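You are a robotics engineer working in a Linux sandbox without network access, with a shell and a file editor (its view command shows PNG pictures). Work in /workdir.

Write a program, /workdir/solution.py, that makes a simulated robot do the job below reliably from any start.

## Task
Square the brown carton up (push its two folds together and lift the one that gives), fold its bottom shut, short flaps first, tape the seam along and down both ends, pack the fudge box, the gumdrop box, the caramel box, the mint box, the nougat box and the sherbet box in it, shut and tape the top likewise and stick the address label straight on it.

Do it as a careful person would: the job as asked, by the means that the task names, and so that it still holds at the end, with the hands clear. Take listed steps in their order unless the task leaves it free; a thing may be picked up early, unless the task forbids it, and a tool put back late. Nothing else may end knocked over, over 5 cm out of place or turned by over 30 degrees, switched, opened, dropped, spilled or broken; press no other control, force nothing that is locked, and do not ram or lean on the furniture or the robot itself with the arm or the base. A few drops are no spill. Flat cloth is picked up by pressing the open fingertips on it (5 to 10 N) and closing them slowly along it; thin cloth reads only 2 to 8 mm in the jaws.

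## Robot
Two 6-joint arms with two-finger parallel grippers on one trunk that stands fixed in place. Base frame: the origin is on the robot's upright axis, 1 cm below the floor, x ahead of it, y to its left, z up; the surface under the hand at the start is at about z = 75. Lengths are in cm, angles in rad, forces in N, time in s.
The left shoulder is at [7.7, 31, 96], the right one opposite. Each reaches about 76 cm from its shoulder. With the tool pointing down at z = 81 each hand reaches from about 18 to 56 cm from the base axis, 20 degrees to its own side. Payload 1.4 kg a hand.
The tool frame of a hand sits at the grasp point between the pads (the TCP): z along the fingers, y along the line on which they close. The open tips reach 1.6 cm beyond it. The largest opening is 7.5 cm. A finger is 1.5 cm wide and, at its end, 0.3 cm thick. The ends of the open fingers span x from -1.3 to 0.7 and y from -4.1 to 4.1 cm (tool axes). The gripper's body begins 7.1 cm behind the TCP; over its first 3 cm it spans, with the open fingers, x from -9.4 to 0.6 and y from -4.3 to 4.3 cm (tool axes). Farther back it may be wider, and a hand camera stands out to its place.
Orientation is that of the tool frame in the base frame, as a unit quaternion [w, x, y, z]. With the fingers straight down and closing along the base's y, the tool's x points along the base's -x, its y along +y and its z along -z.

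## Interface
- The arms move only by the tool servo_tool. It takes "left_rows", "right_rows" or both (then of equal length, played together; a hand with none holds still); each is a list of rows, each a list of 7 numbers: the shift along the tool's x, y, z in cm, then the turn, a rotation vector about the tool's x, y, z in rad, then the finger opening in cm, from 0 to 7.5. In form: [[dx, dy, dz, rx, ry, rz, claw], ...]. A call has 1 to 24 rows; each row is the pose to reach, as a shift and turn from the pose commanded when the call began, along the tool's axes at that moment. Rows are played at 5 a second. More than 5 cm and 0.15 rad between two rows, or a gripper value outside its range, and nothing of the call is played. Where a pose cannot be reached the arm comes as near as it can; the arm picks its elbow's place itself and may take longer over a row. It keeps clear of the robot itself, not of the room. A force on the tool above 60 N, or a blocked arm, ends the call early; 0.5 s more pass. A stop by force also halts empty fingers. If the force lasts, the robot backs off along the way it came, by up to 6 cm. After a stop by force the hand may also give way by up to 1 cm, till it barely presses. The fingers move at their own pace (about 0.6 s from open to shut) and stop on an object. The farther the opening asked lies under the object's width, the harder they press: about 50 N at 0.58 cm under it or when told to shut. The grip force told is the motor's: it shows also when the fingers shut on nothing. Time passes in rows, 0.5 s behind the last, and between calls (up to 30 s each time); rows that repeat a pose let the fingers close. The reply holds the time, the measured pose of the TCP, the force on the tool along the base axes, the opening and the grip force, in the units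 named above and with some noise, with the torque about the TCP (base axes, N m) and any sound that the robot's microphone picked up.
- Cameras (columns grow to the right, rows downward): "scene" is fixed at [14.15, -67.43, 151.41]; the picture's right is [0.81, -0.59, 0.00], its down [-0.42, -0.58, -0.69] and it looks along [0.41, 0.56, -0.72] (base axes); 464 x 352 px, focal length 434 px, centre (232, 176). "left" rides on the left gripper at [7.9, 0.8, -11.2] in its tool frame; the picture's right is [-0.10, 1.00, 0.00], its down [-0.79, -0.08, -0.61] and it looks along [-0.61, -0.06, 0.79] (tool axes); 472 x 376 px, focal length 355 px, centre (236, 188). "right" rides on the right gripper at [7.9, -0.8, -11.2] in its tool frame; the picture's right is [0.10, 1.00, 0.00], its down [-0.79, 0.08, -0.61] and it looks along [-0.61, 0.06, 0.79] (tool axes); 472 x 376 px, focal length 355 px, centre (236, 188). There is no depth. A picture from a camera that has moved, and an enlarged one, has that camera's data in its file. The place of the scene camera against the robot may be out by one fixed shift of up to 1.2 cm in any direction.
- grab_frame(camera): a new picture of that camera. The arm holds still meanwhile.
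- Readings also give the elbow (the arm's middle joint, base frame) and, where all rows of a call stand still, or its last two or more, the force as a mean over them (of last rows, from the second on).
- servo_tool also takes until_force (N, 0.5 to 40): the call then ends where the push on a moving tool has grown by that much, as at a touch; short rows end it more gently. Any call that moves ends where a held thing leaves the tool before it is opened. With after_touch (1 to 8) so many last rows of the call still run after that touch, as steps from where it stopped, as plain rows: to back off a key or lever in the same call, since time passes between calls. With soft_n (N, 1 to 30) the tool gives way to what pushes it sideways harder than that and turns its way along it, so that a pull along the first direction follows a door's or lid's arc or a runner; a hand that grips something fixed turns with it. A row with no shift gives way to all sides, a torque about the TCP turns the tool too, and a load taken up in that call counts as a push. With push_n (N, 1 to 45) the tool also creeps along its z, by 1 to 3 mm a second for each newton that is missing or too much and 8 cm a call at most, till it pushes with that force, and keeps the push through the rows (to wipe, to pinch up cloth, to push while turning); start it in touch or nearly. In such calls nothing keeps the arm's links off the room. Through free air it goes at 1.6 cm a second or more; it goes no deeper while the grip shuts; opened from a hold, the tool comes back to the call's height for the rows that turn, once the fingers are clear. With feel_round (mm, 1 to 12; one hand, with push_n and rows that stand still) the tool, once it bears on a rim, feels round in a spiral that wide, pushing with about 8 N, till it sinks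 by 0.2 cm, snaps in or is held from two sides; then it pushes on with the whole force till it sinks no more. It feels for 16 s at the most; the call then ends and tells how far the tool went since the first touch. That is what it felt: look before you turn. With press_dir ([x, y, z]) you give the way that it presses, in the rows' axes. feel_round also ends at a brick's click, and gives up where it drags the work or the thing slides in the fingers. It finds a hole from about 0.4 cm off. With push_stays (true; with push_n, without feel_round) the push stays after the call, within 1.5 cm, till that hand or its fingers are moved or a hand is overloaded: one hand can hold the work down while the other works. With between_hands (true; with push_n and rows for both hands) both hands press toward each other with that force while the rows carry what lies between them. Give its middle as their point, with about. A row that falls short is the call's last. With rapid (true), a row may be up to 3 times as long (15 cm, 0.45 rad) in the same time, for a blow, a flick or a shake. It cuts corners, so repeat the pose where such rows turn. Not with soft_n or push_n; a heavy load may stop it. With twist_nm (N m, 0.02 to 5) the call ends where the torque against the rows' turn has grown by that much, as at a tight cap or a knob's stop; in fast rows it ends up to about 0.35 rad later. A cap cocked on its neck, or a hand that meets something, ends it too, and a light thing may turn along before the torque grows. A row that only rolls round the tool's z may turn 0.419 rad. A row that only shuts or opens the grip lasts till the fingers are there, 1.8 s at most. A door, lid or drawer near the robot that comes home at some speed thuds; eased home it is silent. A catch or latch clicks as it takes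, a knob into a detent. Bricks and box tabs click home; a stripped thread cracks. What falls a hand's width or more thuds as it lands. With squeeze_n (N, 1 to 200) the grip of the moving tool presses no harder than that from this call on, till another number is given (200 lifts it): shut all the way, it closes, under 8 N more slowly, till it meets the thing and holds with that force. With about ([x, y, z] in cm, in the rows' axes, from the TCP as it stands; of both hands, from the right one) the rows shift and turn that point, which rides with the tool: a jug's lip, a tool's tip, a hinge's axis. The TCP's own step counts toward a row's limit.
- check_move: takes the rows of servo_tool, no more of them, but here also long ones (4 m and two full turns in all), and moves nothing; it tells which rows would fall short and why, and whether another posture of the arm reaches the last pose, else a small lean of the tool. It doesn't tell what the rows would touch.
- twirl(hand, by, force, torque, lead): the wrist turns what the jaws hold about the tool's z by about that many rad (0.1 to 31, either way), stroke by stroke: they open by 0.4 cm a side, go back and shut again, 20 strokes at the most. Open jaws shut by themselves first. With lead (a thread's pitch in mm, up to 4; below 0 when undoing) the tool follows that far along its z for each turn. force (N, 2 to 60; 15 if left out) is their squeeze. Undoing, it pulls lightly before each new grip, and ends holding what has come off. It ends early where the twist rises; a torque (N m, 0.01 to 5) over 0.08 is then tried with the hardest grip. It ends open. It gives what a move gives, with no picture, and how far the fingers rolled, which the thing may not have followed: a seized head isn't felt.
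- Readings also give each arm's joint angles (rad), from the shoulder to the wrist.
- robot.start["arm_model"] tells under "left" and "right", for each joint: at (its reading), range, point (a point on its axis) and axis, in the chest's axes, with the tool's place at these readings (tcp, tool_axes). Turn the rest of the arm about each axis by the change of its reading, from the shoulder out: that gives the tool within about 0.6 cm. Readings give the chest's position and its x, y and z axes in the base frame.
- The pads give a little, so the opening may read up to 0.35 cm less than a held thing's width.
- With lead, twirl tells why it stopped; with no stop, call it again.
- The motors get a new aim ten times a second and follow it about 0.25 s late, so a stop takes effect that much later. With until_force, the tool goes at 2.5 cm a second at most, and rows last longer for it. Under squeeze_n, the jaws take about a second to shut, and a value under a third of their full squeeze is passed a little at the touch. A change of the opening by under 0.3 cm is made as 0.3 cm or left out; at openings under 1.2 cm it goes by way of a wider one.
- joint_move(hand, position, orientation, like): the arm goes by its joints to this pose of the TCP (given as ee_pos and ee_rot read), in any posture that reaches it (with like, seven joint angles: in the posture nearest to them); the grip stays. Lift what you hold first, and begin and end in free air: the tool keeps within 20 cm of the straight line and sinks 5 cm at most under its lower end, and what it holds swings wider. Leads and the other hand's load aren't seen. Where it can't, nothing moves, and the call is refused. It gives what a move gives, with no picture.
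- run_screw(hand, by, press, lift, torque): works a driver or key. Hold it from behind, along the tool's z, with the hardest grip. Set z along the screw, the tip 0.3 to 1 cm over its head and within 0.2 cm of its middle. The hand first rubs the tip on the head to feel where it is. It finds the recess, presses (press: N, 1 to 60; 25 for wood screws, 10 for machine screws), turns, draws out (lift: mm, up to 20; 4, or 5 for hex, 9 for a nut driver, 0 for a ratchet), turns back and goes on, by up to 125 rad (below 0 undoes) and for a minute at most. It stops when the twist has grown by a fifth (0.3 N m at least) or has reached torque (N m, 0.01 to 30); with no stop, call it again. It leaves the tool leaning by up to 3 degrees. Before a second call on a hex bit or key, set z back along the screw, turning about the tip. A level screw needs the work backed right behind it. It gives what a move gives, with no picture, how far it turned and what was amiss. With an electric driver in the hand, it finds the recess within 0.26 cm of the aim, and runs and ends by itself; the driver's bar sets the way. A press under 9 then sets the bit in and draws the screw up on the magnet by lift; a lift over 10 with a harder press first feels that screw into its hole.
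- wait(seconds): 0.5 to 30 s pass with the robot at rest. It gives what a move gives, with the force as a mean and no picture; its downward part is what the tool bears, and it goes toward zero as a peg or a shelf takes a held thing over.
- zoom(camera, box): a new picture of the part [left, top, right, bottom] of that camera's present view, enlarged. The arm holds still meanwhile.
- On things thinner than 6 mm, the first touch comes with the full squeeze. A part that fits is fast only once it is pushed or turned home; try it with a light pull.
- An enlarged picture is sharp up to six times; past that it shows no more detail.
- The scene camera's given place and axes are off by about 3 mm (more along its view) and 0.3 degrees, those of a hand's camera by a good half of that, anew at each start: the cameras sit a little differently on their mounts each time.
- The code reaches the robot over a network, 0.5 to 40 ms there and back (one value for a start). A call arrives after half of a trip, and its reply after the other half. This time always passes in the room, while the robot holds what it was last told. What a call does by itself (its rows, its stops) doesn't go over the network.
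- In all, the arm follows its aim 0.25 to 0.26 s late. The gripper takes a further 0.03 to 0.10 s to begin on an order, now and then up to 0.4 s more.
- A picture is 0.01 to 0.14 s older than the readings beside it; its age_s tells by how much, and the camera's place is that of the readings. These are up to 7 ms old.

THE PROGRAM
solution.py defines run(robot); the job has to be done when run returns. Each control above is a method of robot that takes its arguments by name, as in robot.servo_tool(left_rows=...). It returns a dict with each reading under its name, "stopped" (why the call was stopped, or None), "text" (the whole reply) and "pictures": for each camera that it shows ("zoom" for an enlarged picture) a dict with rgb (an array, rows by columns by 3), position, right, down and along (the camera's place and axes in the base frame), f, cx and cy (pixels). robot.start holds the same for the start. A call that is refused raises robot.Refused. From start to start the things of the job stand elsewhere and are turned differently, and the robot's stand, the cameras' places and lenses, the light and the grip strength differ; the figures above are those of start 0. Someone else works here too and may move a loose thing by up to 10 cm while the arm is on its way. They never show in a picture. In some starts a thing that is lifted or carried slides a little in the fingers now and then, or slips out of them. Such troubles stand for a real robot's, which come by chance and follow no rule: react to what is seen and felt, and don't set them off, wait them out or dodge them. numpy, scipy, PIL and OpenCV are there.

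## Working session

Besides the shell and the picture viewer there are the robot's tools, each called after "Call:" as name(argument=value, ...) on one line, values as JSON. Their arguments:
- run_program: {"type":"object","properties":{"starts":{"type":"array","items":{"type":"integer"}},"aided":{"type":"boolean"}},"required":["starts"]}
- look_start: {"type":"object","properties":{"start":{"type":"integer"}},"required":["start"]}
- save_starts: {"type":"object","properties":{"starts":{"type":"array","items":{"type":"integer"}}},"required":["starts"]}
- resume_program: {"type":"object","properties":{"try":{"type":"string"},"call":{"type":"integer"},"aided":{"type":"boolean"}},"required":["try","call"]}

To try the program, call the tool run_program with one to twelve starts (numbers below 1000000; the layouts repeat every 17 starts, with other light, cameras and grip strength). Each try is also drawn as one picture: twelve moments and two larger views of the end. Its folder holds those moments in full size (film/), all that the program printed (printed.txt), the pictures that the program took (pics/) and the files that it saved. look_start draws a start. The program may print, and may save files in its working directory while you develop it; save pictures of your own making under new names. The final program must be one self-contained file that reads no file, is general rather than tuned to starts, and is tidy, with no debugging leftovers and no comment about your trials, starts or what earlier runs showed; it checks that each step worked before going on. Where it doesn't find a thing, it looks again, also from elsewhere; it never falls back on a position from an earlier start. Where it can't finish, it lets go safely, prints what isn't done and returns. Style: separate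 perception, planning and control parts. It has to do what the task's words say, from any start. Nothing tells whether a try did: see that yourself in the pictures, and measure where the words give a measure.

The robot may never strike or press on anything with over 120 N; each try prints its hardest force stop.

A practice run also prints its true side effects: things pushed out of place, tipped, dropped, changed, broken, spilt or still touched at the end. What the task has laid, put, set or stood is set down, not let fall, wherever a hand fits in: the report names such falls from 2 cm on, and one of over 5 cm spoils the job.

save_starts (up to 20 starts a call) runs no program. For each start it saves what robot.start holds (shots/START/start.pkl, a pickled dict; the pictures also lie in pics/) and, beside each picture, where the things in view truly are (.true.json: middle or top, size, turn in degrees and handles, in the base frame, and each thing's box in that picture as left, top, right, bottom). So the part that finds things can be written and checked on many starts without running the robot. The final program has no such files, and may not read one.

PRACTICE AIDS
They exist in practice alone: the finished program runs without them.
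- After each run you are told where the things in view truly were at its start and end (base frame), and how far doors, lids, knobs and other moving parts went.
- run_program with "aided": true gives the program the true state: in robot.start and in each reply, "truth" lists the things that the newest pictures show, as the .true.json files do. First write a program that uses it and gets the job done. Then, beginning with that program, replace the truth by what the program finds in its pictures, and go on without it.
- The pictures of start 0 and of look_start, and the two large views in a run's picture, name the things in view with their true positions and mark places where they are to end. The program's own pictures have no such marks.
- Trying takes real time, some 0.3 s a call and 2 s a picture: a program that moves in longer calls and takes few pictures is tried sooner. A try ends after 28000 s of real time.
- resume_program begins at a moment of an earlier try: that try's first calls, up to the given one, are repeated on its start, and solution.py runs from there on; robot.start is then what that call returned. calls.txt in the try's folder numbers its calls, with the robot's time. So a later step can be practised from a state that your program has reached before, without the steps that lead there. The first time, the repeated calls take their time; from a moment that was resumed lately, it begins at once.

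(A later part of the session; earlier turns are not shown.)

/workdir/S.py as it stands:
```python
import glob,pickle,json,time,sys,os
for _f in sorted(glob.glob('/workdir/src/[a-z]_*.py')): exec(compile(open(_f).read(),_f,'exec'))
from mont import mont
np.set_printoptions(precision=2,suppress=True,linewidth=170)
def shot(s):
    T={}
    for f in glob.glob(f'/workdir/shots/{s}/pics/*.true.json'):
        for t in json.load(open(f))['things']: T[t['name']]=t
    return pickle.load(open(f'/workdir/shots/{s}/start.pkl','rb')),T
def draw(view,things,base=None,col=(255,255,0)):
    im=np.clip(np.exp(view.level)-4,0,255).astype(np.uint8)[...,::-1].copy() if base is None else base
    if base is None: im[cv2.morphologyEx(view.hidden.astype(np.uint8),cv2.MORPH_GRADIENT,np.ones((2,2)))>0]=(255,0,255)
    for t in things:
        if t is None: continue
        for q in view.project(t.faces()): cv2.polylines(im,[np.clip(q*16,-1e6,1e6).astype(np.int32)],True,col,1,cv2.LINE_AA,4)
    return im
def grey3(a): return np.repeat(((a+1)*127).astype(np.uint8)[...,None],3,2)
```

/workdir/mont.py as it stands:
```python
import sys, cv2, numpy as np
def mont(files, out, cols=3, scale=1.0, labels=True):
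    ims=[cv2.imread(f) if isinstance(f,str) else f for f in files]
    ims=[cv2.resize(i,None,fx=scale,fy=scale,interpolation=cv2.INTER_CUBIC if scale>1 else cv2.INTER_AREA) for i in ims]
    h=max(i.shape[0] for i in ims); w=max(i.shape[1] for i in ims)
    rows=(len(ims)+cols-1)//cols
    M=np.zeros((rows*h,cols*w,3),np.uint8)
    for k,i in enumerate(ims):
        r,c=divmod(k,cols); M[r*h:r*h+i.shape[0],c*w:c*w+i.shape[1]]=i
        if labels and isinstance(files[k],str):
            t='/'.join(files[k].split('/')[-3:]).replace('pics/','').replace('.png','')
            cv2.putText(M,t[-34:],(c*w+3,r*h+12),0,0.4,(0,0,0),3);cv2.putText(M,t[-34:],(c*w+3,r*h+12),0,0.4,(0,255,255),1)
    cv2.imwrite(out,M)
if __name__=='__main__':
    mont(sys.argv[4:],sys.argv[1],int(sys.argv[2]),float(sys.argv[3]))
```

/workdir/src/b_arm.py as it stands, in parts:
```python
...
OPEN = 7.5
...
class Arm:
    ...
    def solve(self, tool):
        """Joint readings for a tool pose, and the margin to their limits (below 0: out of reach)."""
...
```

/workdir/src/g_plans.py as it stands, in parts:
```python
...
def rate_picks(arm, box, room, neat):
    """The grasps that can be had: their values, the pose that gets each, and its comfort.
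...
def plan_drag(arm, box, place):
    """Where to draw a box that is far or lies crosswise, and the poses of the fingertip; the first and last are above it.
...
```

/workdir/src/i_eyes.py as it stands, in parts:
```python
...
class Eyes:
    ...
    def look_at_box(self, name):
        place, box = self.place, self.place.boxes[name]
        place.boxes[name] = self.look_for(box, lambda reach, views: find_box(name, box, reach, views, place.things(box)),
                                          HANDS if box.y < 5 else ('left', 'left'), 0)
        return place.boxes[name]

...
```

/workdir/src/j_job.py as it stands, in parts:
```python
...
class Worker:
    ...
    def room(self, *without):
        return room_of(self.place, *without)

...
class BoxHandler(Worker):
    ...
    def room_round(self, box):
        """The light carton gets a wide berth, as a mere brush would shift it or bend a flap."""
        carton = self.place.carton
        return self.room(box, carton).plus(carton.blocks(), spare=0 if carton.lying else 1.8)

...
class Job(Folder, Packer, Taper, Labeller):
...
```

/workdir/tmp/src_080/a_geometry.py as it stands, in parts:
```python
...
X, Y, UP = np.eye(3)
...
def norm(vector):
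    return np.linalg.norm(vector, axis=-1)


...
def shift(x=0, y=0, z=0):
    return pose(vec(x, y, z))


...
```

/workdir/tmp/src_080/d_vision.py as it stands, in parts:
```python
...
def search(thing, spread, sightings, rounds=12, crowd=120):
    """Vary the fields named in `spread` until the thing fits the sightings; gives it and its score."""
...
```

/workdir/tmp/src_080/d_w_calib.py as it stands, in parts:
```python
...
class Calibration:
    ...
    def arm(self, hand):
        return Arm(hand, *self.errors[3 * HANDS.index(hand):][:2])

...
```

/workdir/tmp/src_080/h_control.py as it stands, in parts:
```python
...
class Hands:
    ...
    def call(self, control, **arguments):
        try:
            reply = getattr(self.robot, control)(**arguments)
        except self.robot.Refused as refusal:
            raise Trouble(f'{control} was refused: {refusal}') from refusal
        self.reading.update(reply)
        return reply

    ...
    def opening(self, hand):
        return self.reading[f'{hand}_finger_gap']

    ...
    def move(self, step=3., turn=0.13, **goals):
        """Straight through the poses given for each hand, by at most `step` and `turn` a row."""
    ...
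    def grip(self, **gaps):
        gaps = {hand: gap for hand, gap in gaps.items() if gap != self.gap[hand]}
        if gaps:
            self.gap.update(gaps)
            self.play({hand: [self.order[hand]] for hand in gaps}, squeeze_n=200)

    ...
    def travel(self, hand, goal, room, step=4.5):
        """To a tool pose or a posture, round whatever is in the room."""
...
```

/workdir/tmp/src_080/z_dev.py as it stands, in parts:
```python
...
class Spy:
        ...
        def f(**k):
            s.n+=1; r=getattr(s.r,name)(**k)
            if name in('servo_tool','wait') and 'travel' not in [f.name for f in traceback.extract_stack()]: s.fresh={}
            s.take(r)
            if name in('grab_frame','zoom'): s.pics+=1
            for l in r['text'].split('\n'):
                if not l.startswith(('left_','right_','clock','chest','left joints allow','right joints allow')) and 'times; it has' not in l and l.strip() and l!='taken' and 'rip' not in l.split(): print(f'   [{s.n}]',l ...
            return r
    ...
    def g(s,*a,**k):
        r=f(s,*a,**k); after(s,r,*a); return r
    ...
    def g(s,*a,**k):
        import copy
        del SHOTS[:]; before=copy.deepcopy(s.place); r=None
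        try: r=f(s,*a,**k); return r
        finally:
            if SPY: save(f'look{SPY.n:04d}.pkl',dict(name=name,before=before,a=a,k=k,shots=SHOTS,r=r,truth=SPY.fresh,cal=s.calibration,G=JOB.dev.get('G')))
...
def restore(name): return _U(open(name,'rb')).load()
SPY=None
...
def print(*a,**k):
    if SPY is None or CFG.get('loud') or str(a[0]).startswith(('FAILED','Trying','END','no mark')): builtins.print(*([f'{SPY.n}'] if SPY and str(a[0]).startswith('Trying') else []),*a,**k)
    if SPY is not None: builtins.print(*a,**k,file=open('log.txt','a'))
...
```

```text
truly, at the start (base frame, cm): brown carton middle [45.2, -4.4, 74.2], turned -111.0 degrees; fudge box middle [27.3, 17.7, 75.6], turned -115.0 degrees; brown carton inside top [41.0, -2.8, 82.8], turned -111.0 degrees; gumdrop box middle [29.5, 27.8, 75.3], turned -112.0 degrees; caramel box middle [41.0, 22.1, 75.5], turned -98.0 degrees; mint box middle [63.0, 19.7, 75.0], turned -176.0 degrees; nougat box middle [50.8, 17.8, 75.3], turned -84.0 degrees; sherbet box middle [41.2, 35.2, 75.4], turned 2.0 degrees; address label middle [64.1, -36.0, 81.5], turned -113.0 degrees; brown carton back bottom flap middle [30.4, -16.9, 75.1], turned to 0.0 degrees (shut 90.0, open 0.0); brown carton right bottom flap middle [29.5, -20.4, 74.5], turned to -0.0 degrees (shut 90.0, open 0.0); brown carton back wall middle [39.2, -20.3, 75.1], turned to 178.0 degrees (shut 90.0, open 0.0); brown carton front bottom flap middle [36.4, -1.0, 74.2], turned to 0.0 degrees (shut 90.0, open 0.0); brown carton left bottom flap middle [38.0, 2.1, 74.8], turned to 0.0 degrees (shut 90.0, open 0.0); brown carton right wall middle [37.9, -23.6, 74.5], turned to 2.0 degrees (shut 90.0, open 0.0); brown carton left wall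 middle [46.4, -1.1, 74.8], turned to 2.0 degrees (shut 90.0, open 0.0)
truly, at the end (base frame, cm): brown carton middle [41.8, -8.2, 87.6], turned -47.0 degrees; fudge box middle [49.4, 27.5, 76.4], turned 178.0 degrees; brown carton inside top [48.1, -2.3, 92.1], turned -47.0 degrees; gumdrop box middle [33.9, 48.3, 75.3], turned -57.0 degrees; caramel box middle [48.5, 47.7, 75.5], turned -80.0 degrees; mint box middle [58.6, 22.9, 75.0], turned -105.0 degrees; nougat box middle [49.9, 39.0, 75.3], turned -77.0 degrees; sherbet box middle [41.3, 35.6, 75.4], turned 0.0 degrees; address label middle [64.1, -36.0, 81.5], turned -113.0 degrees; brown carton left bottom flap middle [42.8, 3.3, 92.1], turned to 92.6 degrees (shut 90.0, open 0.0); brown carton left wall middle [39.9, 6.5, 87.6], turned to 89.1 degrees (shut 90.0, open 0.0); brown carton right bottom flap middle [53.6, -8.1, 92.1], turned to 92.4 degrees (shut 90.0, open 0.0); brown carton right wall middle [56.5, -11.3, 87.6], turned to 89.1 degrees (shut 90.0, open 0.0); brown carton front bottom flap middle [44.9, -5.3, 92.7], turned to 90.4 degrees (shut 90.0, open 0.0); brown carton back bottom flap middle [51.5, 0.5, 92.7], turned to 90.4 degrees (shut 90.0, open 0.0); brown carton left top flap middle [39.9, 6.5, 78.6], turned to -0.0 degrees (shut 90.0, open 0.0)
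truly, parts that move: brown carton back bottom flap turns from 90 (shut) to 0 (open) degrees: 0 at the start, -21.4 to 90.4 on the way, 90.4 at the end; brown carton right bottom flap turns from 90 (shut) to 0 (open) degrees: -0 at the start, -0.5 to 154.6 on the way, 92.4 at the end; brown carton back wall turns from 90 (shut) to 0 (open) degrees: 178 at the start, 45 to 178 on the way, 90.9 at the end; brown carton front bottom flap turns from 90 (shut) to 0 (open) degrees: 0 at the start, -13.9 to 90.4 on the way, 90.4 at the end; brown carton left bottom flap turns from 90 (shut) to 0 (open) degrees: 0 at the start, 0 to 154.9 on the way, 92.6 at the end; brown carton right wall turns from 90 (shut) to 0 (open) degrees: 2 at the start, 2 to 135 on the way, 89.1 at the end; brown carton left wall turns from 90 (shut) to 0 (open) degrees: 2 at the start, 2 to 106.6 on the way, 89.1 at the end; brown carton left top flap turns from 90 (shut) to 0 (open) degrees: 0 at the start, 0 to 0 on the way, -0 at the end
96 Trying again: a move was cut short (stopped in row 5 (left hand): the held thing left the tool; the commanded pose is now the measured one)
145 Trying again: a move was cut short (stopped in row 9 (left hand): the held thing left the tool; the commanded pose is now the measured one)
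444 Trying again: a move was cut short (stopped in row 11 (right hand): the held thing left the tool; the commanded pose is now the measured one)
490 Trying again: a goal is out of the left arm's reach
545 Trying again: a goal is out of the left arm's reach
600 Trying again: a goal is out of the left arm's reach
FAILED tape the bottom 615 Trouble("a goal is out of the left arm's reach") travel:1771 < hold_down:2078 < tape_second_half:2660 < g:2878 < lay_strip:2679

start 9: the program ran to its end; ended at 744 s after 421 calls; force stops 0; side effects: none; picture: runs/081_start9/film.png
truly, at the start (base frame, cm): brown carton middle [47.4, -7.9, 73.6], turned -95.0 degrees; fudge box middle [37.1, 10.5, 75.2], turned 0.0 degrees; brown carton inside top [43.0, -7.5, 82.3], turned -95.0 degrees; gumdrop box middle [39.6, 21.1, 74.9], turned -3.0 degrees; caramel box middle [49.8, 20.9, 75.1], turned 105.0 degrees; mint box middle [71.9, 11.1, 74.6], turned -58.0 degrees; nougat box middle [51.1, 11.0, 74.9], turned 88.0 degrees; sherbet box middle [52.2, 33.8, 75.0], turned -160.0 degrees; address label middle [70.2, -36.0, 81.0], turned -91.0 degrees; brown carton back bottom flap middle [36.6, -24.0, 74.6], turned to 0.0 degrees (shut 90.0, open 0.0); brown carton front bottom flap middle [38.1, -7.1, 73.6], turned to 0.0 degrees (shut 90.0, open 0.0); brown carton left bottom flap middle [38.8, -3.6, 74.3], turned to 0.0 degrees (shut 90.0, open 0.0); brown carton right bottom flap middle [36.7, -27.5, 73.9], turned to -0.0 degrees (shut 90.0, open 0.0); brown carton back wall middle [46.0, -24.8, 74.6], turned to 178.0 degrees (shut 90.0, open 0.0); brown carton left wall middle [47.7, -4.4, 74.3], turned to 2.0 degrees (shut 90.0, open 0.0);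 brown carton right wall middle [45.7, -28.3, 73.9], turned to 2.0 degrees (shut 90.0, open 0.0)
truly, at the end (base frame, cm): brown carton middle [51.7, -2.3, 87.1], turned -69.0 degrees; fudge box middle [39.6, 41.9, 75.2], turned 109.0 degrees; gumdrop box middle [50.3, 43.5, 74.9], turned -72.0 degrees; caramel box middle [42.7, 31.6, 75.1], turned 93.0 degrees; mint box middle [57.5, 22.5, 74.6], turned -98.0 degrees; nougat box middle [60.2, 37.4, 74.9], turned 98.0 degrees; sherbet box middle [52.2, 33.8, 75.0], turned -160.0 degrees; address label middle [70.2, -36.0, 81.0], turned -91.0 degrees; brown carton front bottom flap middle [53.6, -1.5, 95.9], turned to 29.1 degrees (shut 90.0, open 0.0); brown carton left bottom flap middle [56.9, 7.9, 91.5], turned to 94.2 degrees (shut 90.0, open 0.0); brown carton left wall middle [55.5, 12.0, 87.1], turned to 88.2 degrees (shut 90.0, open 0.0); brown carton right bottom flap middle [62.8, -6.7, 91.7], turned to 91.5 degrees (shut 90.0, open 0.0); brown carton back bottom flap middle [64.9, 2.3, 94.8], turned to 52.4 degrees (shut 90.0, open 0.0); brown carton front top flap middle [51.6, -2.3, 77.7], turned to -1.3 degrees (shut 90.0, open 0.0); brown carton right wall middle [64.3, -10.7, 87.1], turned to 88.2 degrees (shut 90.0, open 0.0); brown carton left top flap middle [55.5, 12.0, 78.1], turned to 0.1 degrees (shut 90.0, open 0.0)
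truly, parts that move: brown carton back bottom flap turns from 90 (shut) to 0 (open) degrees: 0 at the start, -20.7 to 90.4 on the way, 52.4 at the end; brown carton front bottom flap turns from 90 (shut) to 0 (open) degrees: 0 at the start, -10.2 to 54.6 on the way, 29.1 at the end; brown carton left bottom flap turns from 90 (shut) to 0 (open) degrees: 0 at the start, 0 to 157.7 on the way, 94.2 at the end; brown carton right bottom flap turns from 90 (shut) to 0 (open) degrees: -0 at the start, -0.1 to 153.6 on the way, 91.5 at the end; brown carton back wall turns from 90 (shut) to 0 (open) degrees: 178 at the start, 45 to 178 on the way, 91.8 at the end; brown carton left wall turns from 90 (shut) to 0 (open) degrees: 2 at the start, 2 to 105.5 on the way, 88.2 at the end; brown carton right wall turns from 90 (shut) to 0 (open) degrees: 2 at the start, 2 to 135 on the way, 88.2 at the end; brown carton left top flap turns from 90 (shut) to 0 (open) degrees: 0 at the start, 0 to 0.1 on the way, 0.1 at the end
FAILED fold the long bottom flaps 420 Trouble('it did not work in several tries') until:2048 < shape:2053 < fold_long_flap:2600 < fold_long_bottom_flaps:2604 < run:2921

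start 10: the program ran to its end; ended at 1091 s after 618 calls; force stops 0; side effects: none; picture: runs/081_start10/film.png
truly, at the start (base frame, cm): brown carton middle [49.7, -12.1, 75.1], turned -115.0 degrees; fudge box middle [37.3, 8.0, 76.7], turned 7.0 degrees; brown carton inside top [45.6, -10.2, 83.8], turned -115.0 degrees; gumdrop box middle [36.5, 21.6, 76.4], turned 91.0 degrees; caramel box middle [63.6, 17.1, 76.6], turned -15.0 degrees; mint box middle [58.9, 7.8, 76.1], turned 107.0 degrees; nougat box middle [70.7, -17.5, 76.4], turned -102.0 degrees; sherbet box middle [52.7, 21.5, 76.5], turned -107.0 degrees; address label middle [70.2, -50.8, 82.5], turned -69.0 degrees; brown carton back bottom flap middle [33.9, -23.5, 76.1], turned to 0.0 degrees (shut 90.0, open 0.0); brown carton right bottom flap middle [32.8, -26.9, 75.4], turned to -0.0 degrees (shut 90.0, open 0.0); brown carton front bottom flap middle [41.2, -8.1, 75.1], turned to 0.0 degrees (shut 90.0, open 0.0); brown carton back wall middle [42.4, -27.5, 76.1], turned to 178.0 degrees (shut 90.0, open 0.0); brown carton left bottom flap middle [43.0, -5.1, 75.8], turned to 0.0 degrees (shut 90.0, open 0.0); brown carton right wall middle [40.9, -30.7, 75.4], turned to 2.0 degrees (shut 90.0, open 0.0); brown carton left wall middle [51.1, -9.0, 75.8], turned to 2.0 degrees (shut 90.0, open 0.0)
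truly, at the end (base frame, cm): brown carton middle [36.6, -16.9, 88.6], turned -55.0 degrees; fudge box middle [39.8, 38.8, 76.7], turned 104.0 degrees; brown carton inside top [43.7, -11.9, 93.1], turned -55.0 degrees; gumdrop box middle [51.8, 37.3, 76.4], turned 99.0 degrees; caramel box middle [64.5, 23.0, 76.6], turned -18.0 degrees; mint box middle [42.7, 28.6, 76.1], turned 88.0 degrees; nougat box middle [60.8, 31.2, 76.4], turned -66.0 degrees; sherbet box middle [52.7, 21.5, 76.5], turned -107.0 degrees; address label middle [70.2, -50.8, 82.5], turned -69.0 degrees; brown carton right bottom flap middle [48.3, -18.4, 92.9], turned to 94.5 degrees (shut 90.0, open 0.0); brown carton right wall middle [50.8, -21.9, 88.6], turned to 89.7 degrees (shut 90.0, open 0.0); brown carton front bottom flap middle [40.1, -14.4, 93.6], turned to 90.4 degrees (shut 90.0, open 0.0); brown carton back bottom flap middle [47.3, -9.4, 93.6], turned to 90.5 degrees (shut 90.0, open 0.0); brown carton left bottom flap middle [39.2, -5.5, 93.0], turned to 93.7 degrees (shut 90.0, open 0.0); brown carton left wall middle [36.7, -2.0, 88.6], turned to 89.7 degrees (shut 90.0, open 0.0); brown carton right top flap middle [50.7, -21.9, 79.6], turned to 0.0 degrees (shut 90.0, open 0.0)
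truly, parts that move: brown carton back bottom flap turns from 90 (shut) to 0 (open) degrees: 0 at the start, -20 to 90.5 on the way, 90.5 at the end; brown carton right bottom flap turns from 90 (shut) to 0 (open) degrees: -0 at the start, -1.5 to 158.2 on the way, 94.5 at the end; brown carton front bottom flap turns from 90 (shut) to 0 (open) degrees: 0 at the start, -17.1 to 90.5 on the way, 90.4 at the end; brown carton back wall turns from 90 (shut) to 0 (open) degrees: 178 at the start, 45 to 178 on the way, 90.3 at the end; brown carton left bottom flap turns from 90 (shut) to 0 (open) degrees: 0 at the start, 0 to 153.3 on the way, 93.7 at the end; brown carton right wall turns from 90 (shut) to 0 (open) degrees: 2 at the start, 2 to 135 on the way, 89.7 at the end; brown carton left wall turns from 90 (shut) to 0 (open) degrees: 2 at the start, 2 to 106 on the way, 89.7 at the end; brown carton left top flap turns from 90 (shut) to 0 (open) degrees: 0 at the start, -0.1 to 0 on the way, -0 at the end
146 Trying again: the caramel box has been moved
FAILED tape the bottom 617 Trouble('it did not work in several tries') until:2048 < shape:2053 < tape:2683 < run:2921

start 12: the program ran to its end; ended at 1019 s after 577 calls; force stops 0; side effects: parcel fudge broken; picture: runs/081_start12/film.png
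truly, at the start (base frame, cm): brown carton middle [34.1, -14.7, 74.4], turned -96.0 degrees; fudge box middle [34.0, 10.4, 75.9], turned 105.0 degrees; brown carton inside top [29.7, -14.2, 83.1], turned -96.0 degrees; gumdrop box middle [49.0, 21.6, 75.6], turned -122.0 degrees; caramel box middle [59.3, -8.4, 75.8], turned -159.0 degrees; mint box middle [60.1, 9.9, 75.3], turned -52.0 degrees; nougat box middle [27.5, 20.9, 75.6], turned 156.0 degrees; sherbet box middle [51.2, 4.9, 75.7], turned 179.0 degrees; address label middle [48.0, -51.9, 81.7], turned -96.0 degrees; brown carton left wall middle [34.5, -11.2, 75.1], turned to 2.0 degrees (shut 90.0, open 0.0); brown carton back wall middle [32.2, -31.5, 75.4], turned to 178.0 degrees (shut 90.0, open 0.0); brown carton front top flap middle [43.5, -15.7, 74.4], turned to 0.0 degrees (shut 90.0, open 0.0); brown carton front bottom flap middle [24.8, -13.6, 74.4], turned to 0.0 degrees (shut 90.0, open 0.0); brown carton left top flap middle [43.5, -12.2, 75.1], turned to 0.0 degrees (shut 90.0, open 0.0); brown carton left bottom flap middle [25.6, -10.2, 75.1], turned to 0.0 degrees (shut 90.0, open 0.0); brown carton back top flap middle [41.5, -32.6, 75.4], turned to 0.0 degrees (shut 90.0, open 0.0)
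truly, at the end (base frame, cm): brown carton middle [40.8, -6.0, 87.9], turned -51.0 degrees; fudge box middle [34.3, 36.2, 75.9], turned 102.0 degrees; brown carton inside top [47.6, -0.6, 92.3], turned -51.0 degrees; gumdrop box middle [46.5, 25.9, 75.6], turned -96.0 degrees; caramel box middle [60.5, 16.4, 75.8], turned -106.0 degrees; mint box middle [56.8, 25.5, 75.3], turned -90.0 degrees; nougat box middle [44.5, 34.3, 75.6], turned -84.0 degrees; sherbet box middle [55.4, 34.2, 75.7], turned -85.0 degrees; address label middle [48.0, -51.9, 81.7], turned -96.0 degrees; brown carton left bottom flap middle [42.7, 5.6, 92.2], turned to 94.5 degrees (shut 90.0, open 0.0); brown carton left wall middle [40.0, 9.0, 87.9], turned to 90.2 degrees (shut 90.0, open 0.0); brown carton front bottom flap middle [44.2, -3.3, 92.9], turned to 90.4 degrees (shut 90.0, open 0.0); brown carton right bottom flap middle [52.5, -6.7, 92.3], turned to 93.1 degrees (shut 90.0, open 0.0); brown carton back bottom flap middle [51.0, 2.2, 92.9], turned to 90.5 degrees (shut 90.0, open 0.0); brown carton right wall middle [55.2, -10.1, 87.9], turned to 90.2 degrees (shut 90.0, open 0.0); brown carton left top flap middle [40.0, 9.0, 78.9], turned to 0.0 degrees (shut 90.0, open 0.0)
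truly, parts that move: brown carton left wall turns from 90 (shut) to 0 (open) degrees: 2 at the start, 2 to 108.3 on the way, 90.2 at the end; brown carton back wall turns from 90 (shut) to 0 (open) degrees: 178 at the start, 45 to 178 on the way, 89.8 at the end; brown carton front top flap turns from 90 (shut) to 0 (open) degrees: 0 at the start, -1.2 to 1.8 on the way, 0.9 at the end; brown carton front bottom flap turns from 90 (shut) to 0 (open) degrees: 0 at the start, -11.6 to 90.4 on the way, 90.4 at the end; brown carton left top flap turns from 90 (shut) to 0 (open) degrees: 0 at the start, 0 to 0 on the way, 0 at the end; brown carton left bottom flap turns from 90 (shut) to 0 (open) degrees: 0 at the start, 0 to 157.9 on the way, 94.5 at the end; brown carton back top flap turns from 90 (shut) to 0 (open) degrees: 0 at the start, 0 to 1.7 on the way, 1.7 at the end; brown carton back bottom flap turns from 90 (shut) to 0 (open) degrees: 0 at the start, -22.9 to 90.5 on the way, 90.5 at the end
170 Trying again: the mint box has been moved
450 Trying again: a goal is out of the left arm's reach
506 Trying again: a goal is out of the left arm's reach
561 Trying again: a goal is out of the left arm's reach
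FAILED tape the bottom 576 Trouble("a goal is out of the left arm's reach") travel:1771 < hold_down:2078 < tape_second_half:2660 < g:2878 < lay_strip:2679

start 14: the program ran to its end; ended at 431 s after 258 calls; force stops 0; side effects: none; picture: runs/081_start14/film.png
truly, at the start (base frame, cm): fudge box middle [53.2, 22.4, 76.0], turned -127.0 degrees; brown carton inside top [44.4, -3.1, 83.3], turned -87.0 degrees; gumdrop box middle [42.6, 36.7, 75.8], turned -137.0 degrees; caramel box middle [61.4, 36.7, 76.0], turned -79.0 degrees; mint box middle [39.3, 25.2, 75.5], turned -94.0 degrees; nougat box middle [67.9, 14.8, 75.8], turned -3.0 degrees; sherbet box middle [72.3, 2.1, 75.9], turned -174.0 degrees; address label middle [68.4, -37.6, 82.0], turned -87.0 degrees; brown carton front bottom flap middle [39.4, -3.3, 74.6], turned to 0.0 degrees (shut 90.0, open 0.0); brown carton left bottom flap middle [39.7, 0.2, 75.3], turned to 0.0 degrees (shut 90.0, open 0.0); brown carton back bottom flap middle [40.2, -20.3, 75.6], turned to 0.0 degrees (shut 90.0, open 0.0); brown carton right bottom flap middle [40.8, -23.8, 74.9], turned to -0.0 degrees (shut 90.0, open 0.0); brown carton left wall middle [48.7, 0.6, 75.3], turned to 2.0 degrees (shut 90.0, open 0.0); brown carton back wall middle [49.6, -19.9, 75.6], turned to 178.0 degrees (shut 90.0, open 0.0); brown carton right wall middle [49.7, -23.4, 74.9], turned to 2.0 degrees (shut 90.0, open 0.0); brown carton left top flap middle [57.6, 1.0, 75.3], turned to 0.0 degrees (shut 90.0, open 0.0)
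truly, at the end (base frame, cm): brown carton middle [48.8, -2.9, 74.6], turned -87.0 degrees; fudge box middle [34.2, 46.2, 76.0], turned -60.0 degrees; brown carton inside top [44.4, -3.1, 83.3], turned -87.0 degrees; gumdrop box middle [42.6, 36.7, 75.8], turned -137.0 degrees; caramel box middle [61.4, 36.7, 76.0], turned -79.0 degrees; mint box middle [44.8, 47.7, 75.5], turned -65.0 degrees; nougat box middle [51.2, 28.1, 75.8], turned 87.0 degrees; sherbet box middle [69.1, 5.9, 75.9], turned -166.0 degrees; address label middle [68.4, -37.6, 82.0], turned -87.0 degrees; brown carton left top flap middle [57.6, 1.0, 75.3], turned to 0.0 degrees (shut 90.0, open 0.0); brown carton front top flap middle [58.2, -2.5, 74.6], turned to 0.0 degrees (shut 90.0, open 0.0); brown carton left wall middle [48.7, 0.6, 75.3], turned to 2.0 degrees (shut 90.0, open 0.0); brown carton left bottom flap middle [39.7, 0.2, 75.3], turned to 0.0 degrees (shut 90.0, open 0.0); leaflet middle [91.1, 0.5, 87.7], turned -87.0 degrees; brown carton front bottom flap middle [39.4, -3.3, 74.6], turned to 0.0 degrees (shut 90.0, open 0.0); brown carton back top flap middle [59.0, -19.5, 75.6], turned to 0.0 degrees (shut 90.0, open 0.0)
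truly, parts that move: brown carton front bottom flap turns from 90 (shut) to 0 (open) degrees: 0 at the start, 0 to 0 on the way, 0 at the end; brown carton left bottom flap turns from 90 (shut) to 0 (open) degrees: 0 at the start, 0 to 0 on the way, 0 at the end; brown carton back bottom flap turns from 90 (shut) to 0 (open) degrees: 0 at the start, 0 to 0 on the way, 0 at the end; brown carton right bottom flap turns from 90 (shut) to 0 (open) degrees: -0 at the start, -0 to -0 on the way, -0 at the end; brown carton left wall turns from 90 (shut) to 0 (open) degrees: 2 at the start, 2 to 2 on the way, 2 at the end; brown carton back wall turns from 90 (shut) to 0 (open) degrees: 178 at the start, 178 to 178 on the way, 178 at the end; brown carton right wall turns from 90 (shut) to 0 (open) degrees: 2 at the start, 2 to 2 on the way, 2 at the end; brown carton left top flap turns from 90 (shut) to 0 (open) degrees: 0 at the start, 0 to 0 on the way, 0 at the end
FAILED make room for the carton 257 Trouble('it did not work in several tries') until:2048 < gather_boxes:2197 < run:2921

start 16: the program ran to its end; ended at 398 s after 230 calls; force stops 0; side effects: none; picture: runs/081_start16/film.png
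truly, at the start (base frame, cm): brown carton middle [40.2, -1.2, 73.9], turned -80.0 degrees; fudge box middle [34.8, 20.0, 75.5], turned -2.0 degrees; brown carton inside top [35.8, -1.9, 82.6], turned -80.0 degrees; gumdrop box middle [50.8, 34.1, 75.2], turned -110.0 degrees; caramel box middle [60.0, 11.3, 75.4], turned -106.0 degrees; mint box middle [45.3, 17.8, 74.9], turned -117.0 degrees; nougat box middle [57.4, 23.6, 75.2], turned -157.0 degrees; sherbet box middle [64.0, -6.2, 75.3], turned 159.0 degrees; address label middle [65.3, -45.4, 81.3], turned -66.0 degrees; brown carton back bottom flap middle [33.9, -19.5, 74.9], turned to 0.0 degrees (shut 90.0, open 0.0); brown carton front bottom flap middle [31.0, -2.8, 73.9], turned to 0.0 degrees (shut 90.0, open 0.0); brown carton left bottom flap middle [30.8, 0.8, 74.6], turned to 0.0 degrees (shut 90.0, open 0.0); brown carton back wall middle [43.1, -17.9, 74.9], turned to 178.0 degrees (shut 90.0, open 0.0); brown carton left wall middle [39.6, 2.3, 74.6], turned to 2.0 degrees (shut 90.0, open 0.0); brown carton back top flap middle [52.4, -16.3, 74.9], turned to 0.0 degrees (shut 90.0, open 0.0); brown carton front top flap middle [49.5, 0.4, 73.9], turned to 0.0 degrees (shut 90.0, open 0.0)
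truly, at the end (base frame, cm): brown carton middle [40.2, -1.2, 73.9], turned -80.0 degrees; fudge box middle [40.4, 43.0, 75.5], turned 111.0 degrees; brown carton inside top [35.8, -1.9, 82.6], turned -80.0 degrees; gumdrop box middle [50.8, 34.1, 75.2], turned -110.0 degrees; caramel box middle [53.2, 42.9, 75.4], turned -74.0 degrees; mint box middle [38.7, 32.7, 74.9], turned -85.0 degrees; nougat box middle [57.4, 23.6, 75.2], turned -157.0 degrees; sherbet box middle [62.9, -4.6, 75.3], turned 168.0 degrees; address label middle [65.3, -45.4, 81.3], turned -66.0 degrees; brown carton front top flap middle [49.5, 0.4, 73.9], turned to 0.0 degrees (shut 90.0, open 0.0); brown carton left top flap middle [48.5, 3.8, 74.6], turned to 0.0 degrees (shut 90.0, open 0.0); brown carton left wall middle [39.6, 2.3, 74.6], turned to 2.0 degrees (shut 90.0, open 0.0); brown carton back top flap middle [52.4, -16.3, 74.9], turned to 0.0 degrees (shut 90.0, open 0.0); brown carton back wall middle [43.1, -17.9, 74.9], turned to 178.0 degrees (shut 90.0, open 0.0); brown carton left bottom flap middle [30.8, 0.8, 74.6], turned to 0.0 degrees (shut 90.0, open 0.0); brown carton front bottom flap middle [31.0, -2.8, 73.9], turned to 0.0 degrees (shut 90.0, open 0.0)
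truly, parts that move: brown carton back bottom flap turns from 90 (shut) to 0 (open) degrees: 0 at the start, 0 to 0 on the way, 0 at the end; brown carton front bottom flap turns from 90 (shut) to 0 (open) degrees: 0 at the start, 0 to 0 on the way, 0 at the end; brown carton left bottom flap turns from 90 (shut) to 0 (open) degrees: 0 at the start, 0 to 0 on the way, 0 at the end; brown carton back wall turns from 90 (shut) to 0 (open) degrees: 178 at the start, 178 to 178 on the way, 178 at the end; brown carton left wall turns from 90 (shut) to 0 (open) degrees: 2 at the start, 2 to 2 on the way, 2 at the end; brown carton back top flap turns from 90 (shut) to 0 (open) degrees: 0 at the start, 0 to 0 on the way, 0 at the end; brown carton front top flap turns from 90 (shut) to 0 (open) degrees: 0 at the start, 0 to 0 on the way, 0 at the end; brown carton left top flap turns from 90 (shut) to 0 (open) degrees: 0 at the start, 0 to 0 on the way, 0 at the end
FAILED make room for the carton 229 Trouble('it did not work in several tries') until:2048 < gather_boxes:2197 < run:2921
```

```bash
cd /workdir; export PYTHONPATH=$PYTHONPATH:. OMP_NUM_THREADS=1 OPENBLAS_NUM_THREADS=1; grep -H "crack" -B2 -A2 runs/081*/log.txt | cut -c10-170; echo; grep -h gripped runs/081*/log.txt | awk '{printf "%s/%s ",$3,$4}'; cat > tmp/d1.py <<'E'
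from S import *
import glob,sys
for run in sorted(glob.glob('runs/081*')):
    J=restore(run+'/mark0.pkl')[0]; log=open(run+'/log.txt').read().split('\n'); prev=None
    fs=sorted(glob.glob(run+'/look*.pkl')); Ls=[(int(f[-8:-4]),restore(f)) for f in fs]; Ls=[(n,L) for n,L in Ls if L['name']=='look_at_box']
    sh=[int(l.split()[0]) for l in log if 'shove_box' in l]
    for (n,L),(m,M) in zip(Ls,Ls[1:]):
        if any(n<s<m for s in sh) and L['a']==M['a']:
            P=L['before']; b=P.boxes[L['a'][0]]=L['r']
            try: g,T=plan_drag(J.hands.arm['left'],b,P)
            except NoWay: print(run[5:],n,'nudge moved %.1f'%norm(M['r'].place-b.place)); continue
            print(run[5:],n,'n',(-UP@T[1][:3,:3]).round(2),'reach %.0f'%norm((b.place-[6,30,0])[:2]),'want %.1f moved %.1f'%(norm(g.place-b.place),norm(M['r'].place-b.place)),'J',J.hands.arm['left'].solve(T[1])[0].round(2))
E
echo; python tmp/d1.py
```

```text
start12/log.txt-   114 . take_box:5 | l tip -34.0 -2.4 4.6 lag -0.1 -0.1 -0.5 F 1 0 1 g7.5
start12/log.txt-   116 . take_box:9 | l tip -34.1 -2.4 0.6 lag -0.2 -0.3 -0.5 F 0 0 1 g7.5
start12/log.txt:   [117] heard: crack
start12/log.txt-   118 gripped 4.51 12.8
start12/log.txt-   119 . take_box:11 | l tip -34.8 -3.7 4.4 lag 0.6 1.1 1.1 F 1 0 -4 g4.5

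start3/log.txt-   563 . take_box:5 | l tip -27.7 47.5 5.0 lag 0.0 -0.3 -0.7 F 0 -0 1 g7.5
start3/log.txt-   565 . take_box:9 | l tip -27.7 47.2 0.8 lag 0.0 -0.4 -0.7 F -0 1 2 g7.5
start3/log.txt:   [567] heard: crack
start3/log.txt-   567 gripped 4.47 8.6
start3/log.txt-   568 . take_box:11 | l tip -27.9 46.6 4.6 lag 0.1 0.6 1.2 F -1 0 -2 g4.5

start3/log.txt-   654 . take_box:5 | l tip -28.4 20.8 4.2 lag 0.1 0.0 -0.2 F 0 -2 1 g7.5
start3/log.txt-   656 . take_box:9 | l tip -28.0 21.1 0.6 lag -0.2 -0.3 -0.3 F -0 0 1 g7.5
start3/log.txt:   [658] heard: crack
start3/log.txt-   658 gripped 3.51 7.5
start3/log.txt-   659 . take_box:11 | l tip -28.4 20.6 4.8 lag 0.1 0.2 0.7 F 2 1 -2 g3.5

5.22/8.8 4.51/9.0 5.04/9.7 4.45/9.6 4.41/8.8 4.9/10.2 5.18/9.5 5.32/11.8 4.65/8.3 4.62/7.1 4.51/8.6 4.22/10.9 4.51/12.8 4.92/9.7 4.7/10.1 4.55/9.0 5.03/11.0 4.15/10.0 4.81/7.0 4.03/9.2 5.25/7.0 4.56/10.1 5.07/9.5 4.97/10.2 0.0/0.0 4.99/7.8 4.82/7.1 4.32/7.5 4.82/7.4 4.7/8.0 4.55/8.0 4.47/8.6 4.52/8.7 4.7/9.3 4.15/8.9 3.51/7.5 3.42/7.4 4.84/12.5 5.29/9.7 5.15/8.7 4.94/10.4 4.79/10.0 5.17/9.6 5.33/11.1 4.7/11.4 4.7/11.2 6.1/10.1 5.35/10.9 5.25/9.1 5.21/9.4 4.73/9.0 4.43/10.9 5.0/12.2 4.59/10.0 4.56/13.9 5.15/9.4 5.35/13.6 3.98/13.3 4.51/9.5 5.18/14.1 5.4/10.3 5.22/10.3 4.54/12.7 4.68/9.1 
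081_start0 148 n [ 0.   -0.85  0.53] reach 76 want 8.0 moved 0.2 J [-0.49  1.53  0.5   0.14 -0.02  1.54]
081_start0 164 n [ 0.   -0.85  0.53] reach 76 want 8.0 moved 0.4 J [-0.49  1.5   0.55  0.11 -0.02  1.54]
081_start0 178 n [ 0.   -0.85  0.53] reach 75 want 7.0 moved 0.3 J [-0.48  1.54  0.48  0.15 -0.01  1.55]
081_start0 192 n [ 0.   -0.85  0.53] reach 75 want 7.1 moved 0.4 J [-0.48  1.5   0.56  0.11 -0.01  1.55]
081_start0 206 n [ 0.   -0.85  0.53] reach 75 want 7.1 moved 0.3 J [-0.49  1.46  0.64  0.06 -0.01  1.55]
081_start1 106 n [ 0.   -0.72  0.69] reach 68 want 6.1 moved 1.6 J [-0.55  1.22  0.99  0.16 -0.09  1.58]
081_start1 120 n [0.   0.67 0.74] reach 66 want 6.2 moved 6.3 J [-0.39  1.19  1.01  0.25  0.01 -1.45]
081_start1 150 n [ 0.   -0.85  0.53] reach 72 want 7.3 moved 7.6 J [-0.41  1.31  0.98 -0.12 -0.16  1.55]
081_start14 126 n [ 0.   -0.62  0.79] reach 64 want 6.5 moved 6.7 J [-0.28  1.16  1.03  0.37 -0.04  1.63]
081_start14 160 n [ 0.   -0.85  0.53] reach 73 want 7.8 moved 3.0 J [-0.45  1.4   0.8   0.01 -0.05  1.63]
081_start14 180 n [0.   0.81 0.59] reach 70 want 8.0 moved 2.4 J [-0.29  1.27  1.01  0.    0.07 -1.43]
081_start14 198 n [ 0.   -0.72  0.69] reach 68 want 8.0 moved 0.3 J [-0.42  1.21  1.02  0.2  -0.05  1.62]
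081_start14 214 n [0.   0.77 0.64] reach 68 want 8.0 moved 0.1 J [-0.26  1.21  1.08  0.07  0.06 -1.42]
081_start14 230 n [ 0.   -0.72  0.69] reach 68 want 8.0 moved 0.2 J [-0.42  1.21  1.01  0.2  -0.05  1.62]
081_start14 246 n [ 0.   -0.72  0.69] reach 68 want 8.0 moved 0.1 J [-0.41  1.22  1.    0.2  -0.05  1.62]
081_start16 149 n [ 0.   -0.81  0.59] reach 69 want 7.0 moved 1.6 J [-0.59  1.29  1.    0.01 -0.07  1.52]
081_start16 169 n [0.   0.77 0.64] reach 67 want 7.5 moved 0.5 J [-0.44  1.25  1.03  0.09  0.05 -1.53]
081_start16 183 n [ 0.   -0.72  0.69] reach 67 want 7.6 moved 0.2 J [-0.59  1.24  0.99  0.21 -0.07  1.51]
081_start16 195 n [ 0.   -0.72  0.69] reach 67 want 7.6 moved 0.1 J [-0.59  1.23  1.01  0.2  -0.07  1.51]
081_start16 207 n [ 0.   -0.72  0.69] reach 67 want 7.6 moved 0.3 J [-0.59  1.22  1.02  0.2  -0.07  1.51]
081_start16 219 n [0.   0.72 0.69] reach 67 want 7.6 moved 0.1 J [-0.44  1.23  1.    0.21  0.04 -1.52]
081_start4 170 n [0.   0.72 0.69] reach 71 want 6.4 moved 1.1 J [-0.57  1.19  1.01  0.12  0.06 -1.54]
081_start4 188 n [0.   0.72 0.69] reach 70 want 6.7 moved 1.0 J [-0.55  1.16  1.08  0.08  0.06 -1.53]
081_start4 206 n [0.   0.67 0.74] reach 69 want 7.6 moved 7.4 J [-0.55  1.16  1.03  0.21  0.06 -1.53]
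081_start9 165 n [0.   0.67 0.74] reach 68 want 7.1 moved 7.0 J [-0.22  1.2   1.02  0.18  0.08 -1.5 ]
```

```bash
cd /workdir && sed -n '116,119p' runs/081_start12/calls.txt | cut -c1-300; sed -n '565,568p;657,658p' runs/081_start3/calls.txt | cut -c1-300; python - <<'E'
import glob,re
for r in sorted(glob.glob('/workdir/runs/081*')):
    C=open(r+'/calls.txt').read().split('\n'); T={}
    for l in C:
        m=re.match(r'\D*(\d+)\D+([\d.]+)',l)
        if m: T[int(m[1])]=l
    t=lambda n:float(re.search(r'([\d.]+) s',T[n])[1])
    print(r[-7:],*[f"{t(n-1)-t(n-2):.1f}+{t(n)-t(n-1):.1f}:{l.split()[2]}/{l.split()[3]}" for l in open(r+'/log.txt') if 'gripped' in l for n in [int(l.split()[0])]])
E
```

```text
116 211.6 s servo_tool
117 214.8 s servo_tool
118 216.0 s servo_tool
119 217.5 s servo_tool
565 1007.9 s servo_tool
566 1010.8 s servo_tool
567 1012.0 s servo_tool
568 1013.5 s servo_tool
657 1156.7 s servo_tool
658 1157.8 s servo_tool
_start0 2.8+1.1:5.22/8.8 3.6+1.2:4.51/9.0 3.0+1.1:5.04/9.7
_start1 3.2+1.1:4.45/9.6 3.3+1.1:4.41/8.8 2.9+1.2:4.9/10.2
start10 2.7+1.1:5.18/9.5 2.5+1.1:5.32/11.8 3.1+1.1:4.65/8.3 3.1+1.1:4.62/7.1 3.1+1.1:4.51/8.6
start12 3.4+1.1:4.22/10.9 3.2+1.2:4.51/12.8 3.2+1.1:4.92/9.7 3.2+1.1:4.7/10.1 3.4+1.1:4.55/9.0 2.7+1.1:5.03/11.0
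start14 3.8+1.1:4.15/10.0 2.9+1.1:4.81/7.0 3.6+1.1:4.03/9.2
start16 2.5+1.1:5.25/7.0 3.2+1.1:4.56/10.1 2.7+1.1:5.07/9.5
_start2 2.9+1.1:4.97/10.2 5.5+1.1:0.0/0.0 2.9+1.2:4.99/7.8 2.9+1.1:4.82/7.1 3.3+1.1:4.32/7.5 3.4+1.1:4.82/7.4
_start3 2.9+1.1:4.7/8.0 2.7+1.6:4.55/8.0 2.9+1.2:4.47/8.6 3.2+1.1:4.52/8.7 3.2+1.1:4.7/9.3 3.3+1.2:4.15/8.9 3.4+1.1:3.51/7.5 3.9+1.1:3.42/7.4 2.7+1.1:4.84/12.5
_start4 2.7+1.1:5.29/9.7 2.7+1.1:5.15/8.7 2.9+1.1:4.94/10.4 3.4+1.2:4.79/10.0 2.5+1.1:5.17/9.6
_start5 2.4+1.1:5.33/11.1 2.9+1.2:4.7/11.4 3.2+1.1:4.7/11.2 2.1+1.1:6.1/10.1 2.5+1.1:5.35/10.9 2.5+1.1:5.25/9.1 3.0+1.1:5.21/9.4 2.9+1.1:4.73/9.0 3.3+1.2:4.43/10.9 3.0+1.1:5.0/12.2
_start6 3.1+1.1:4.59/10.0 2.9+1.1:4.56/13.9 2.7+1.1:5.15/9.4 2.5+1.1:5.35/13.6 3.5+1.1:3.98/13.3 3.4+1.1:4.51/9.5
_start9 2.5+1.1:5.18/14.1 2.5+1.1:5.4/10.3 2.9+1.1:5.22/10.3 3.2+1.1:4.54/12.7 3.0+1.1:4.68/9.1
```

```bash
cd /workdir && grep -h "^#1 " runs/081_start12/log.txt runs/081_start3/log.txt; cat > tmp/x.py <<'E'
_steps=Job.steps
def _exp(s):
    hands=s.hands; name='fudge'; box=s.eyes.look_at_box(name)
    _,picks,comfort=rate_picks(hands.arm['left'],box,s.room_round(box),True); pick=picks[comfort.argmax()]
    hands.grip(left=OPEN); hands.travel('left',shift(z=5)@pick,s.room()); hands.move(left=shift(z=-.4)@pick,step=1.2)
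    print('END width',box.size[1],SPY.truth['fudge box']['size'])
    def go(gaps,**k):
        t=hands.reading['clock']; r=hands.call('servo_tool',left_rows=[[0,0,0,0,0,0,float(g)] for g in gaps],**k)
        return f"{r['clock']-t:.1f}:{r['left_finger_gap']}/{r['left_finger_force']}"+('CRACK' if 'crack' in r['text'] else '')
    for sq in (1,2,3,5):
        go([7.5],squeeze_n=200); o=[go([0,0],squeeze_n=sq)]; w=hands.opening('left')
        for i in range(12): go([w+.7],squeeze_n=200); o.append(go([0,0],squeeze_n=sq))
        print('END',sq,*o)
        if sq==1:
            print('END pos',*[f'{w+d:.2f}>'+go([w+.7,w+d,w+d],squeeze_n=200) for d in (.2,.1,.05,0,0,0,-.05,-.05,-.1,-.1,-.1,-.1)])
Job.steps=lambda s:_steps(s)[:2]+[('exp',lambda:_exp(s))]
summary=lambda:None
E
./build tmp/x.py
```

```text
#1 lay the tape g @84 3s
#1 lay the tape g @84 3s
```

Call:
resume_program(try="081_start12", call=84, aided=true)

```text
start 12: the program ran to its end; ended at 331 s after 124 calls; force stops 0; side effects: parcel fudge broken; parcel fudge is still touched; picture: runs/082_start12/film.png
truly, at the start (base frame, cm): brown carton middle [34.1, -14.7, 74.4], turned -96.0 degrees; fudge box middle [34.0, 10.4, 75.9], turned 105.0 degrees; brown carton inside top [29.7, -14.2, 83.1], turned -96.0 degrees; gumdrop box middle [49.0, 21.6, 75.6], turned -122.0 degrees; caramel box middle [59.3, -8.4, 75.8], turned -159.0 degrees; mint box middle [60.1, 9.9, 75.3], turned -52.0 degrees; nougat box middle [27.5, 20.9, 75.6], turned 156.0 degrees; sherbet box middle [51.2, 4.9, 75.7], turned 179.0 degrees; address label middle [48.0, -51.9, 81.7], turned -96.0 degrees; brown carton left wall middle [34.5, -11.2, 75.1], turned to 2.0 degrees (shut 90.0,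 open 0.0); brown carton back wall middle [32.2, -31.5, 75.4], turned to 178.0 degrees (shut 90.0, open 0.0); brown carton front top flap middle [43.5, -15.7, 74.4], turned to 0.0 degrees (shut 90.0, open 0.0); brown carton front bottom flap middle [24.8, -13.6, 74.4], turned to 0.0 degrees (shut 90.0, open 0.0); brown carton left top flap middle [43.5, -12.2, 75.1], turned to 0.0 degrees (shut 90.0, open 0.0); brown carton left bottom flap middle [25.6, -10.2, 75.1], turned to 0.0 degrees (shut 90.0, open 0.0); brown carton back top flap middle [41.5, -32.6, 75.4], turned to 0.0 degrees (shut 90.0, open 0.0)
truly, at the end (base frame, cm): brown carton middle [34.1, -14.7, 74.4], turned -96.0 degrees; fudge box middle [34.0, 10.4, 75.9], turned 105.0 degrees; brown carton inside top [29.7, -14.2, 83.1], turned -96.0 degrees; gumdrop box middle [49.0, 21.6, 75.6], turned -122.0 degrees; caramel box middle [59.3, -8.4, 75.8], turned -159.0 degrees; mint box middle [60.1, 9.9, 75.3], turned -52.0 degrees; nougat box middle [27.5, 20.9, 75.6], turned 156.0 degrees; sherbet box middle [51.2, 4.9, 75.7], turned 179.0 degrees; address label middle [48.0, -51.9, 81.7], turned -96.0 degrees; red tape gun middle [26.3, -66.9, 77.1], turned 11.0 degrees; brown carton left wall middle [34.5, -11.2, 75.1], turned to 2.0 degrees (shut 90.0, open 0.0); brown carton left bottom flap middle [25.6, -10.2, 75.1], turned to 0.0 degrees (shut 90.0, open 0.0); brown carton left top flap middle [43.5, -12.2, 75.1], turned to 0.0 degrees (shut 90.0, open 0.0); brown carton front bottom flap middle [24.8, -13.6, 74.4], turned to 0.0 degrees (shut 90.0, open 0.0); brown carton front top flap middle [43.5, -15.7, 74.4], turned to 0.0 degrees (shut 90.0, open 0.0); label feeder middle [50.6, -52.2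, 78.0], turned -96.0 degrees
truly, parts that move: brown carton left wall turns from 90 (shut) to 0 (open) degrees: 2 at the start, 2 to 2 on the way, 2 at the end; brown carton back wall turns from 90 (shut) to 0 (open) degrees: 178 at the start, 178 to 178 on the way, 178 at the end; brown carton front top flap turns from 90 (shut) to 0 (open) degrees: 0 at the start, 0 to 0 on the way, 0 at the end; brown carton front bottom flap turns from 90 (shut) to 0 (open) degrees: 0 at the start, 0 to 0 on the way, 0 at the end; brown carton left top flap turns from 90 (shut) to 0 (open) degrees: 0 at the start, 0 to 0 on the way, 0 at the end; brown carton left bottom flap turns from 90 (shut) to 0 (open) degrees: 0 at the start, 0 to 0 on the way, 0 at the end; brown carton back top flap turns from 90 (shut) to 0 (open) degrees: 0 at the start, 0 to 0 on the way, 0 at the end; brown carton back bottom flap turns from 90 (shut) to 0 (open) degrees: 0 at the start, 0 to 0 on the way, 0 at the end
END width 5.232827020172364 [5.2, 8.0, 3.4]
END 1 2.5:5.14/2.7 2.0:4.66/15.2CRACK 2.3:4.51/3.8 1.8:4.66/0.5 1.7:4.44/1.5 1.8:4.59/1.6 1.7:4.55/3.1 2.5:4.33/4.0 1.8:4.4/3.0 1.9:4.4/4.1 2.0:4.37/4.9 1.9:4.44/2.6 2.5:4.33/6.1
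END pos 5.34>1.3:5.33/0.1 5.24>1.5:5.25/0.0 5.19>1.6:5.25/0.0 5.14>1.3:5.14/0.1 5.14>1.1:5.14/0.1 5.14>1.5:5.14/0.0 5.09>1.5:5.14/0.1 5.09>1.6:5.14/0.2 5.04>1.3:5.03/0.1 5.04>1.5:5.03/0.2 5.04>1.6:5.03/0.0 5.04>1.5:5.03/0.1
END 2 3.7:4.33/5.7 1.7:4.37/3.0 1.3:4.4/2.0 2.1:4.29/6.0 2.2:4.22/5.9 1.5:4.22/5.7 1.5:4.22/5.1 1.5:4.22/5.4 1.5:4.22/5.1 2.0:4.18/6.2 1.3:4.22/5.6 2.1:4.18/5.5 1.5:4.18/5.6
END 3 3.2:4.18/5.2 1.3:4.25/3.1 1.4:4.22/4.1 1.3:4.25/1.6 1.9:4.18/5.9 1.8:4.18/6.9 2.0:4.14/6.1 2.1:4.14/5.9 1.8:4.14/6.2 1.9:4.11/8.0 1.5:4.14/5.8 1.8:4.14/6.3 1.3:4.18/3.4
END 5 3.1:4.18/4.4 2.1:4.11/6.5 1.5:4.14/5.2 1.4:4.11/7.3 1.5:4.14/6.2 1.6:4.11/8.3 1.5:4.11/5.8 1.6:4.14/5.6 1.8:4.11/6.6 1.3:4.11/5.7 1.5:4.11/8.3 1.4:4.11/5.9 1.5:4.11/5.6
```

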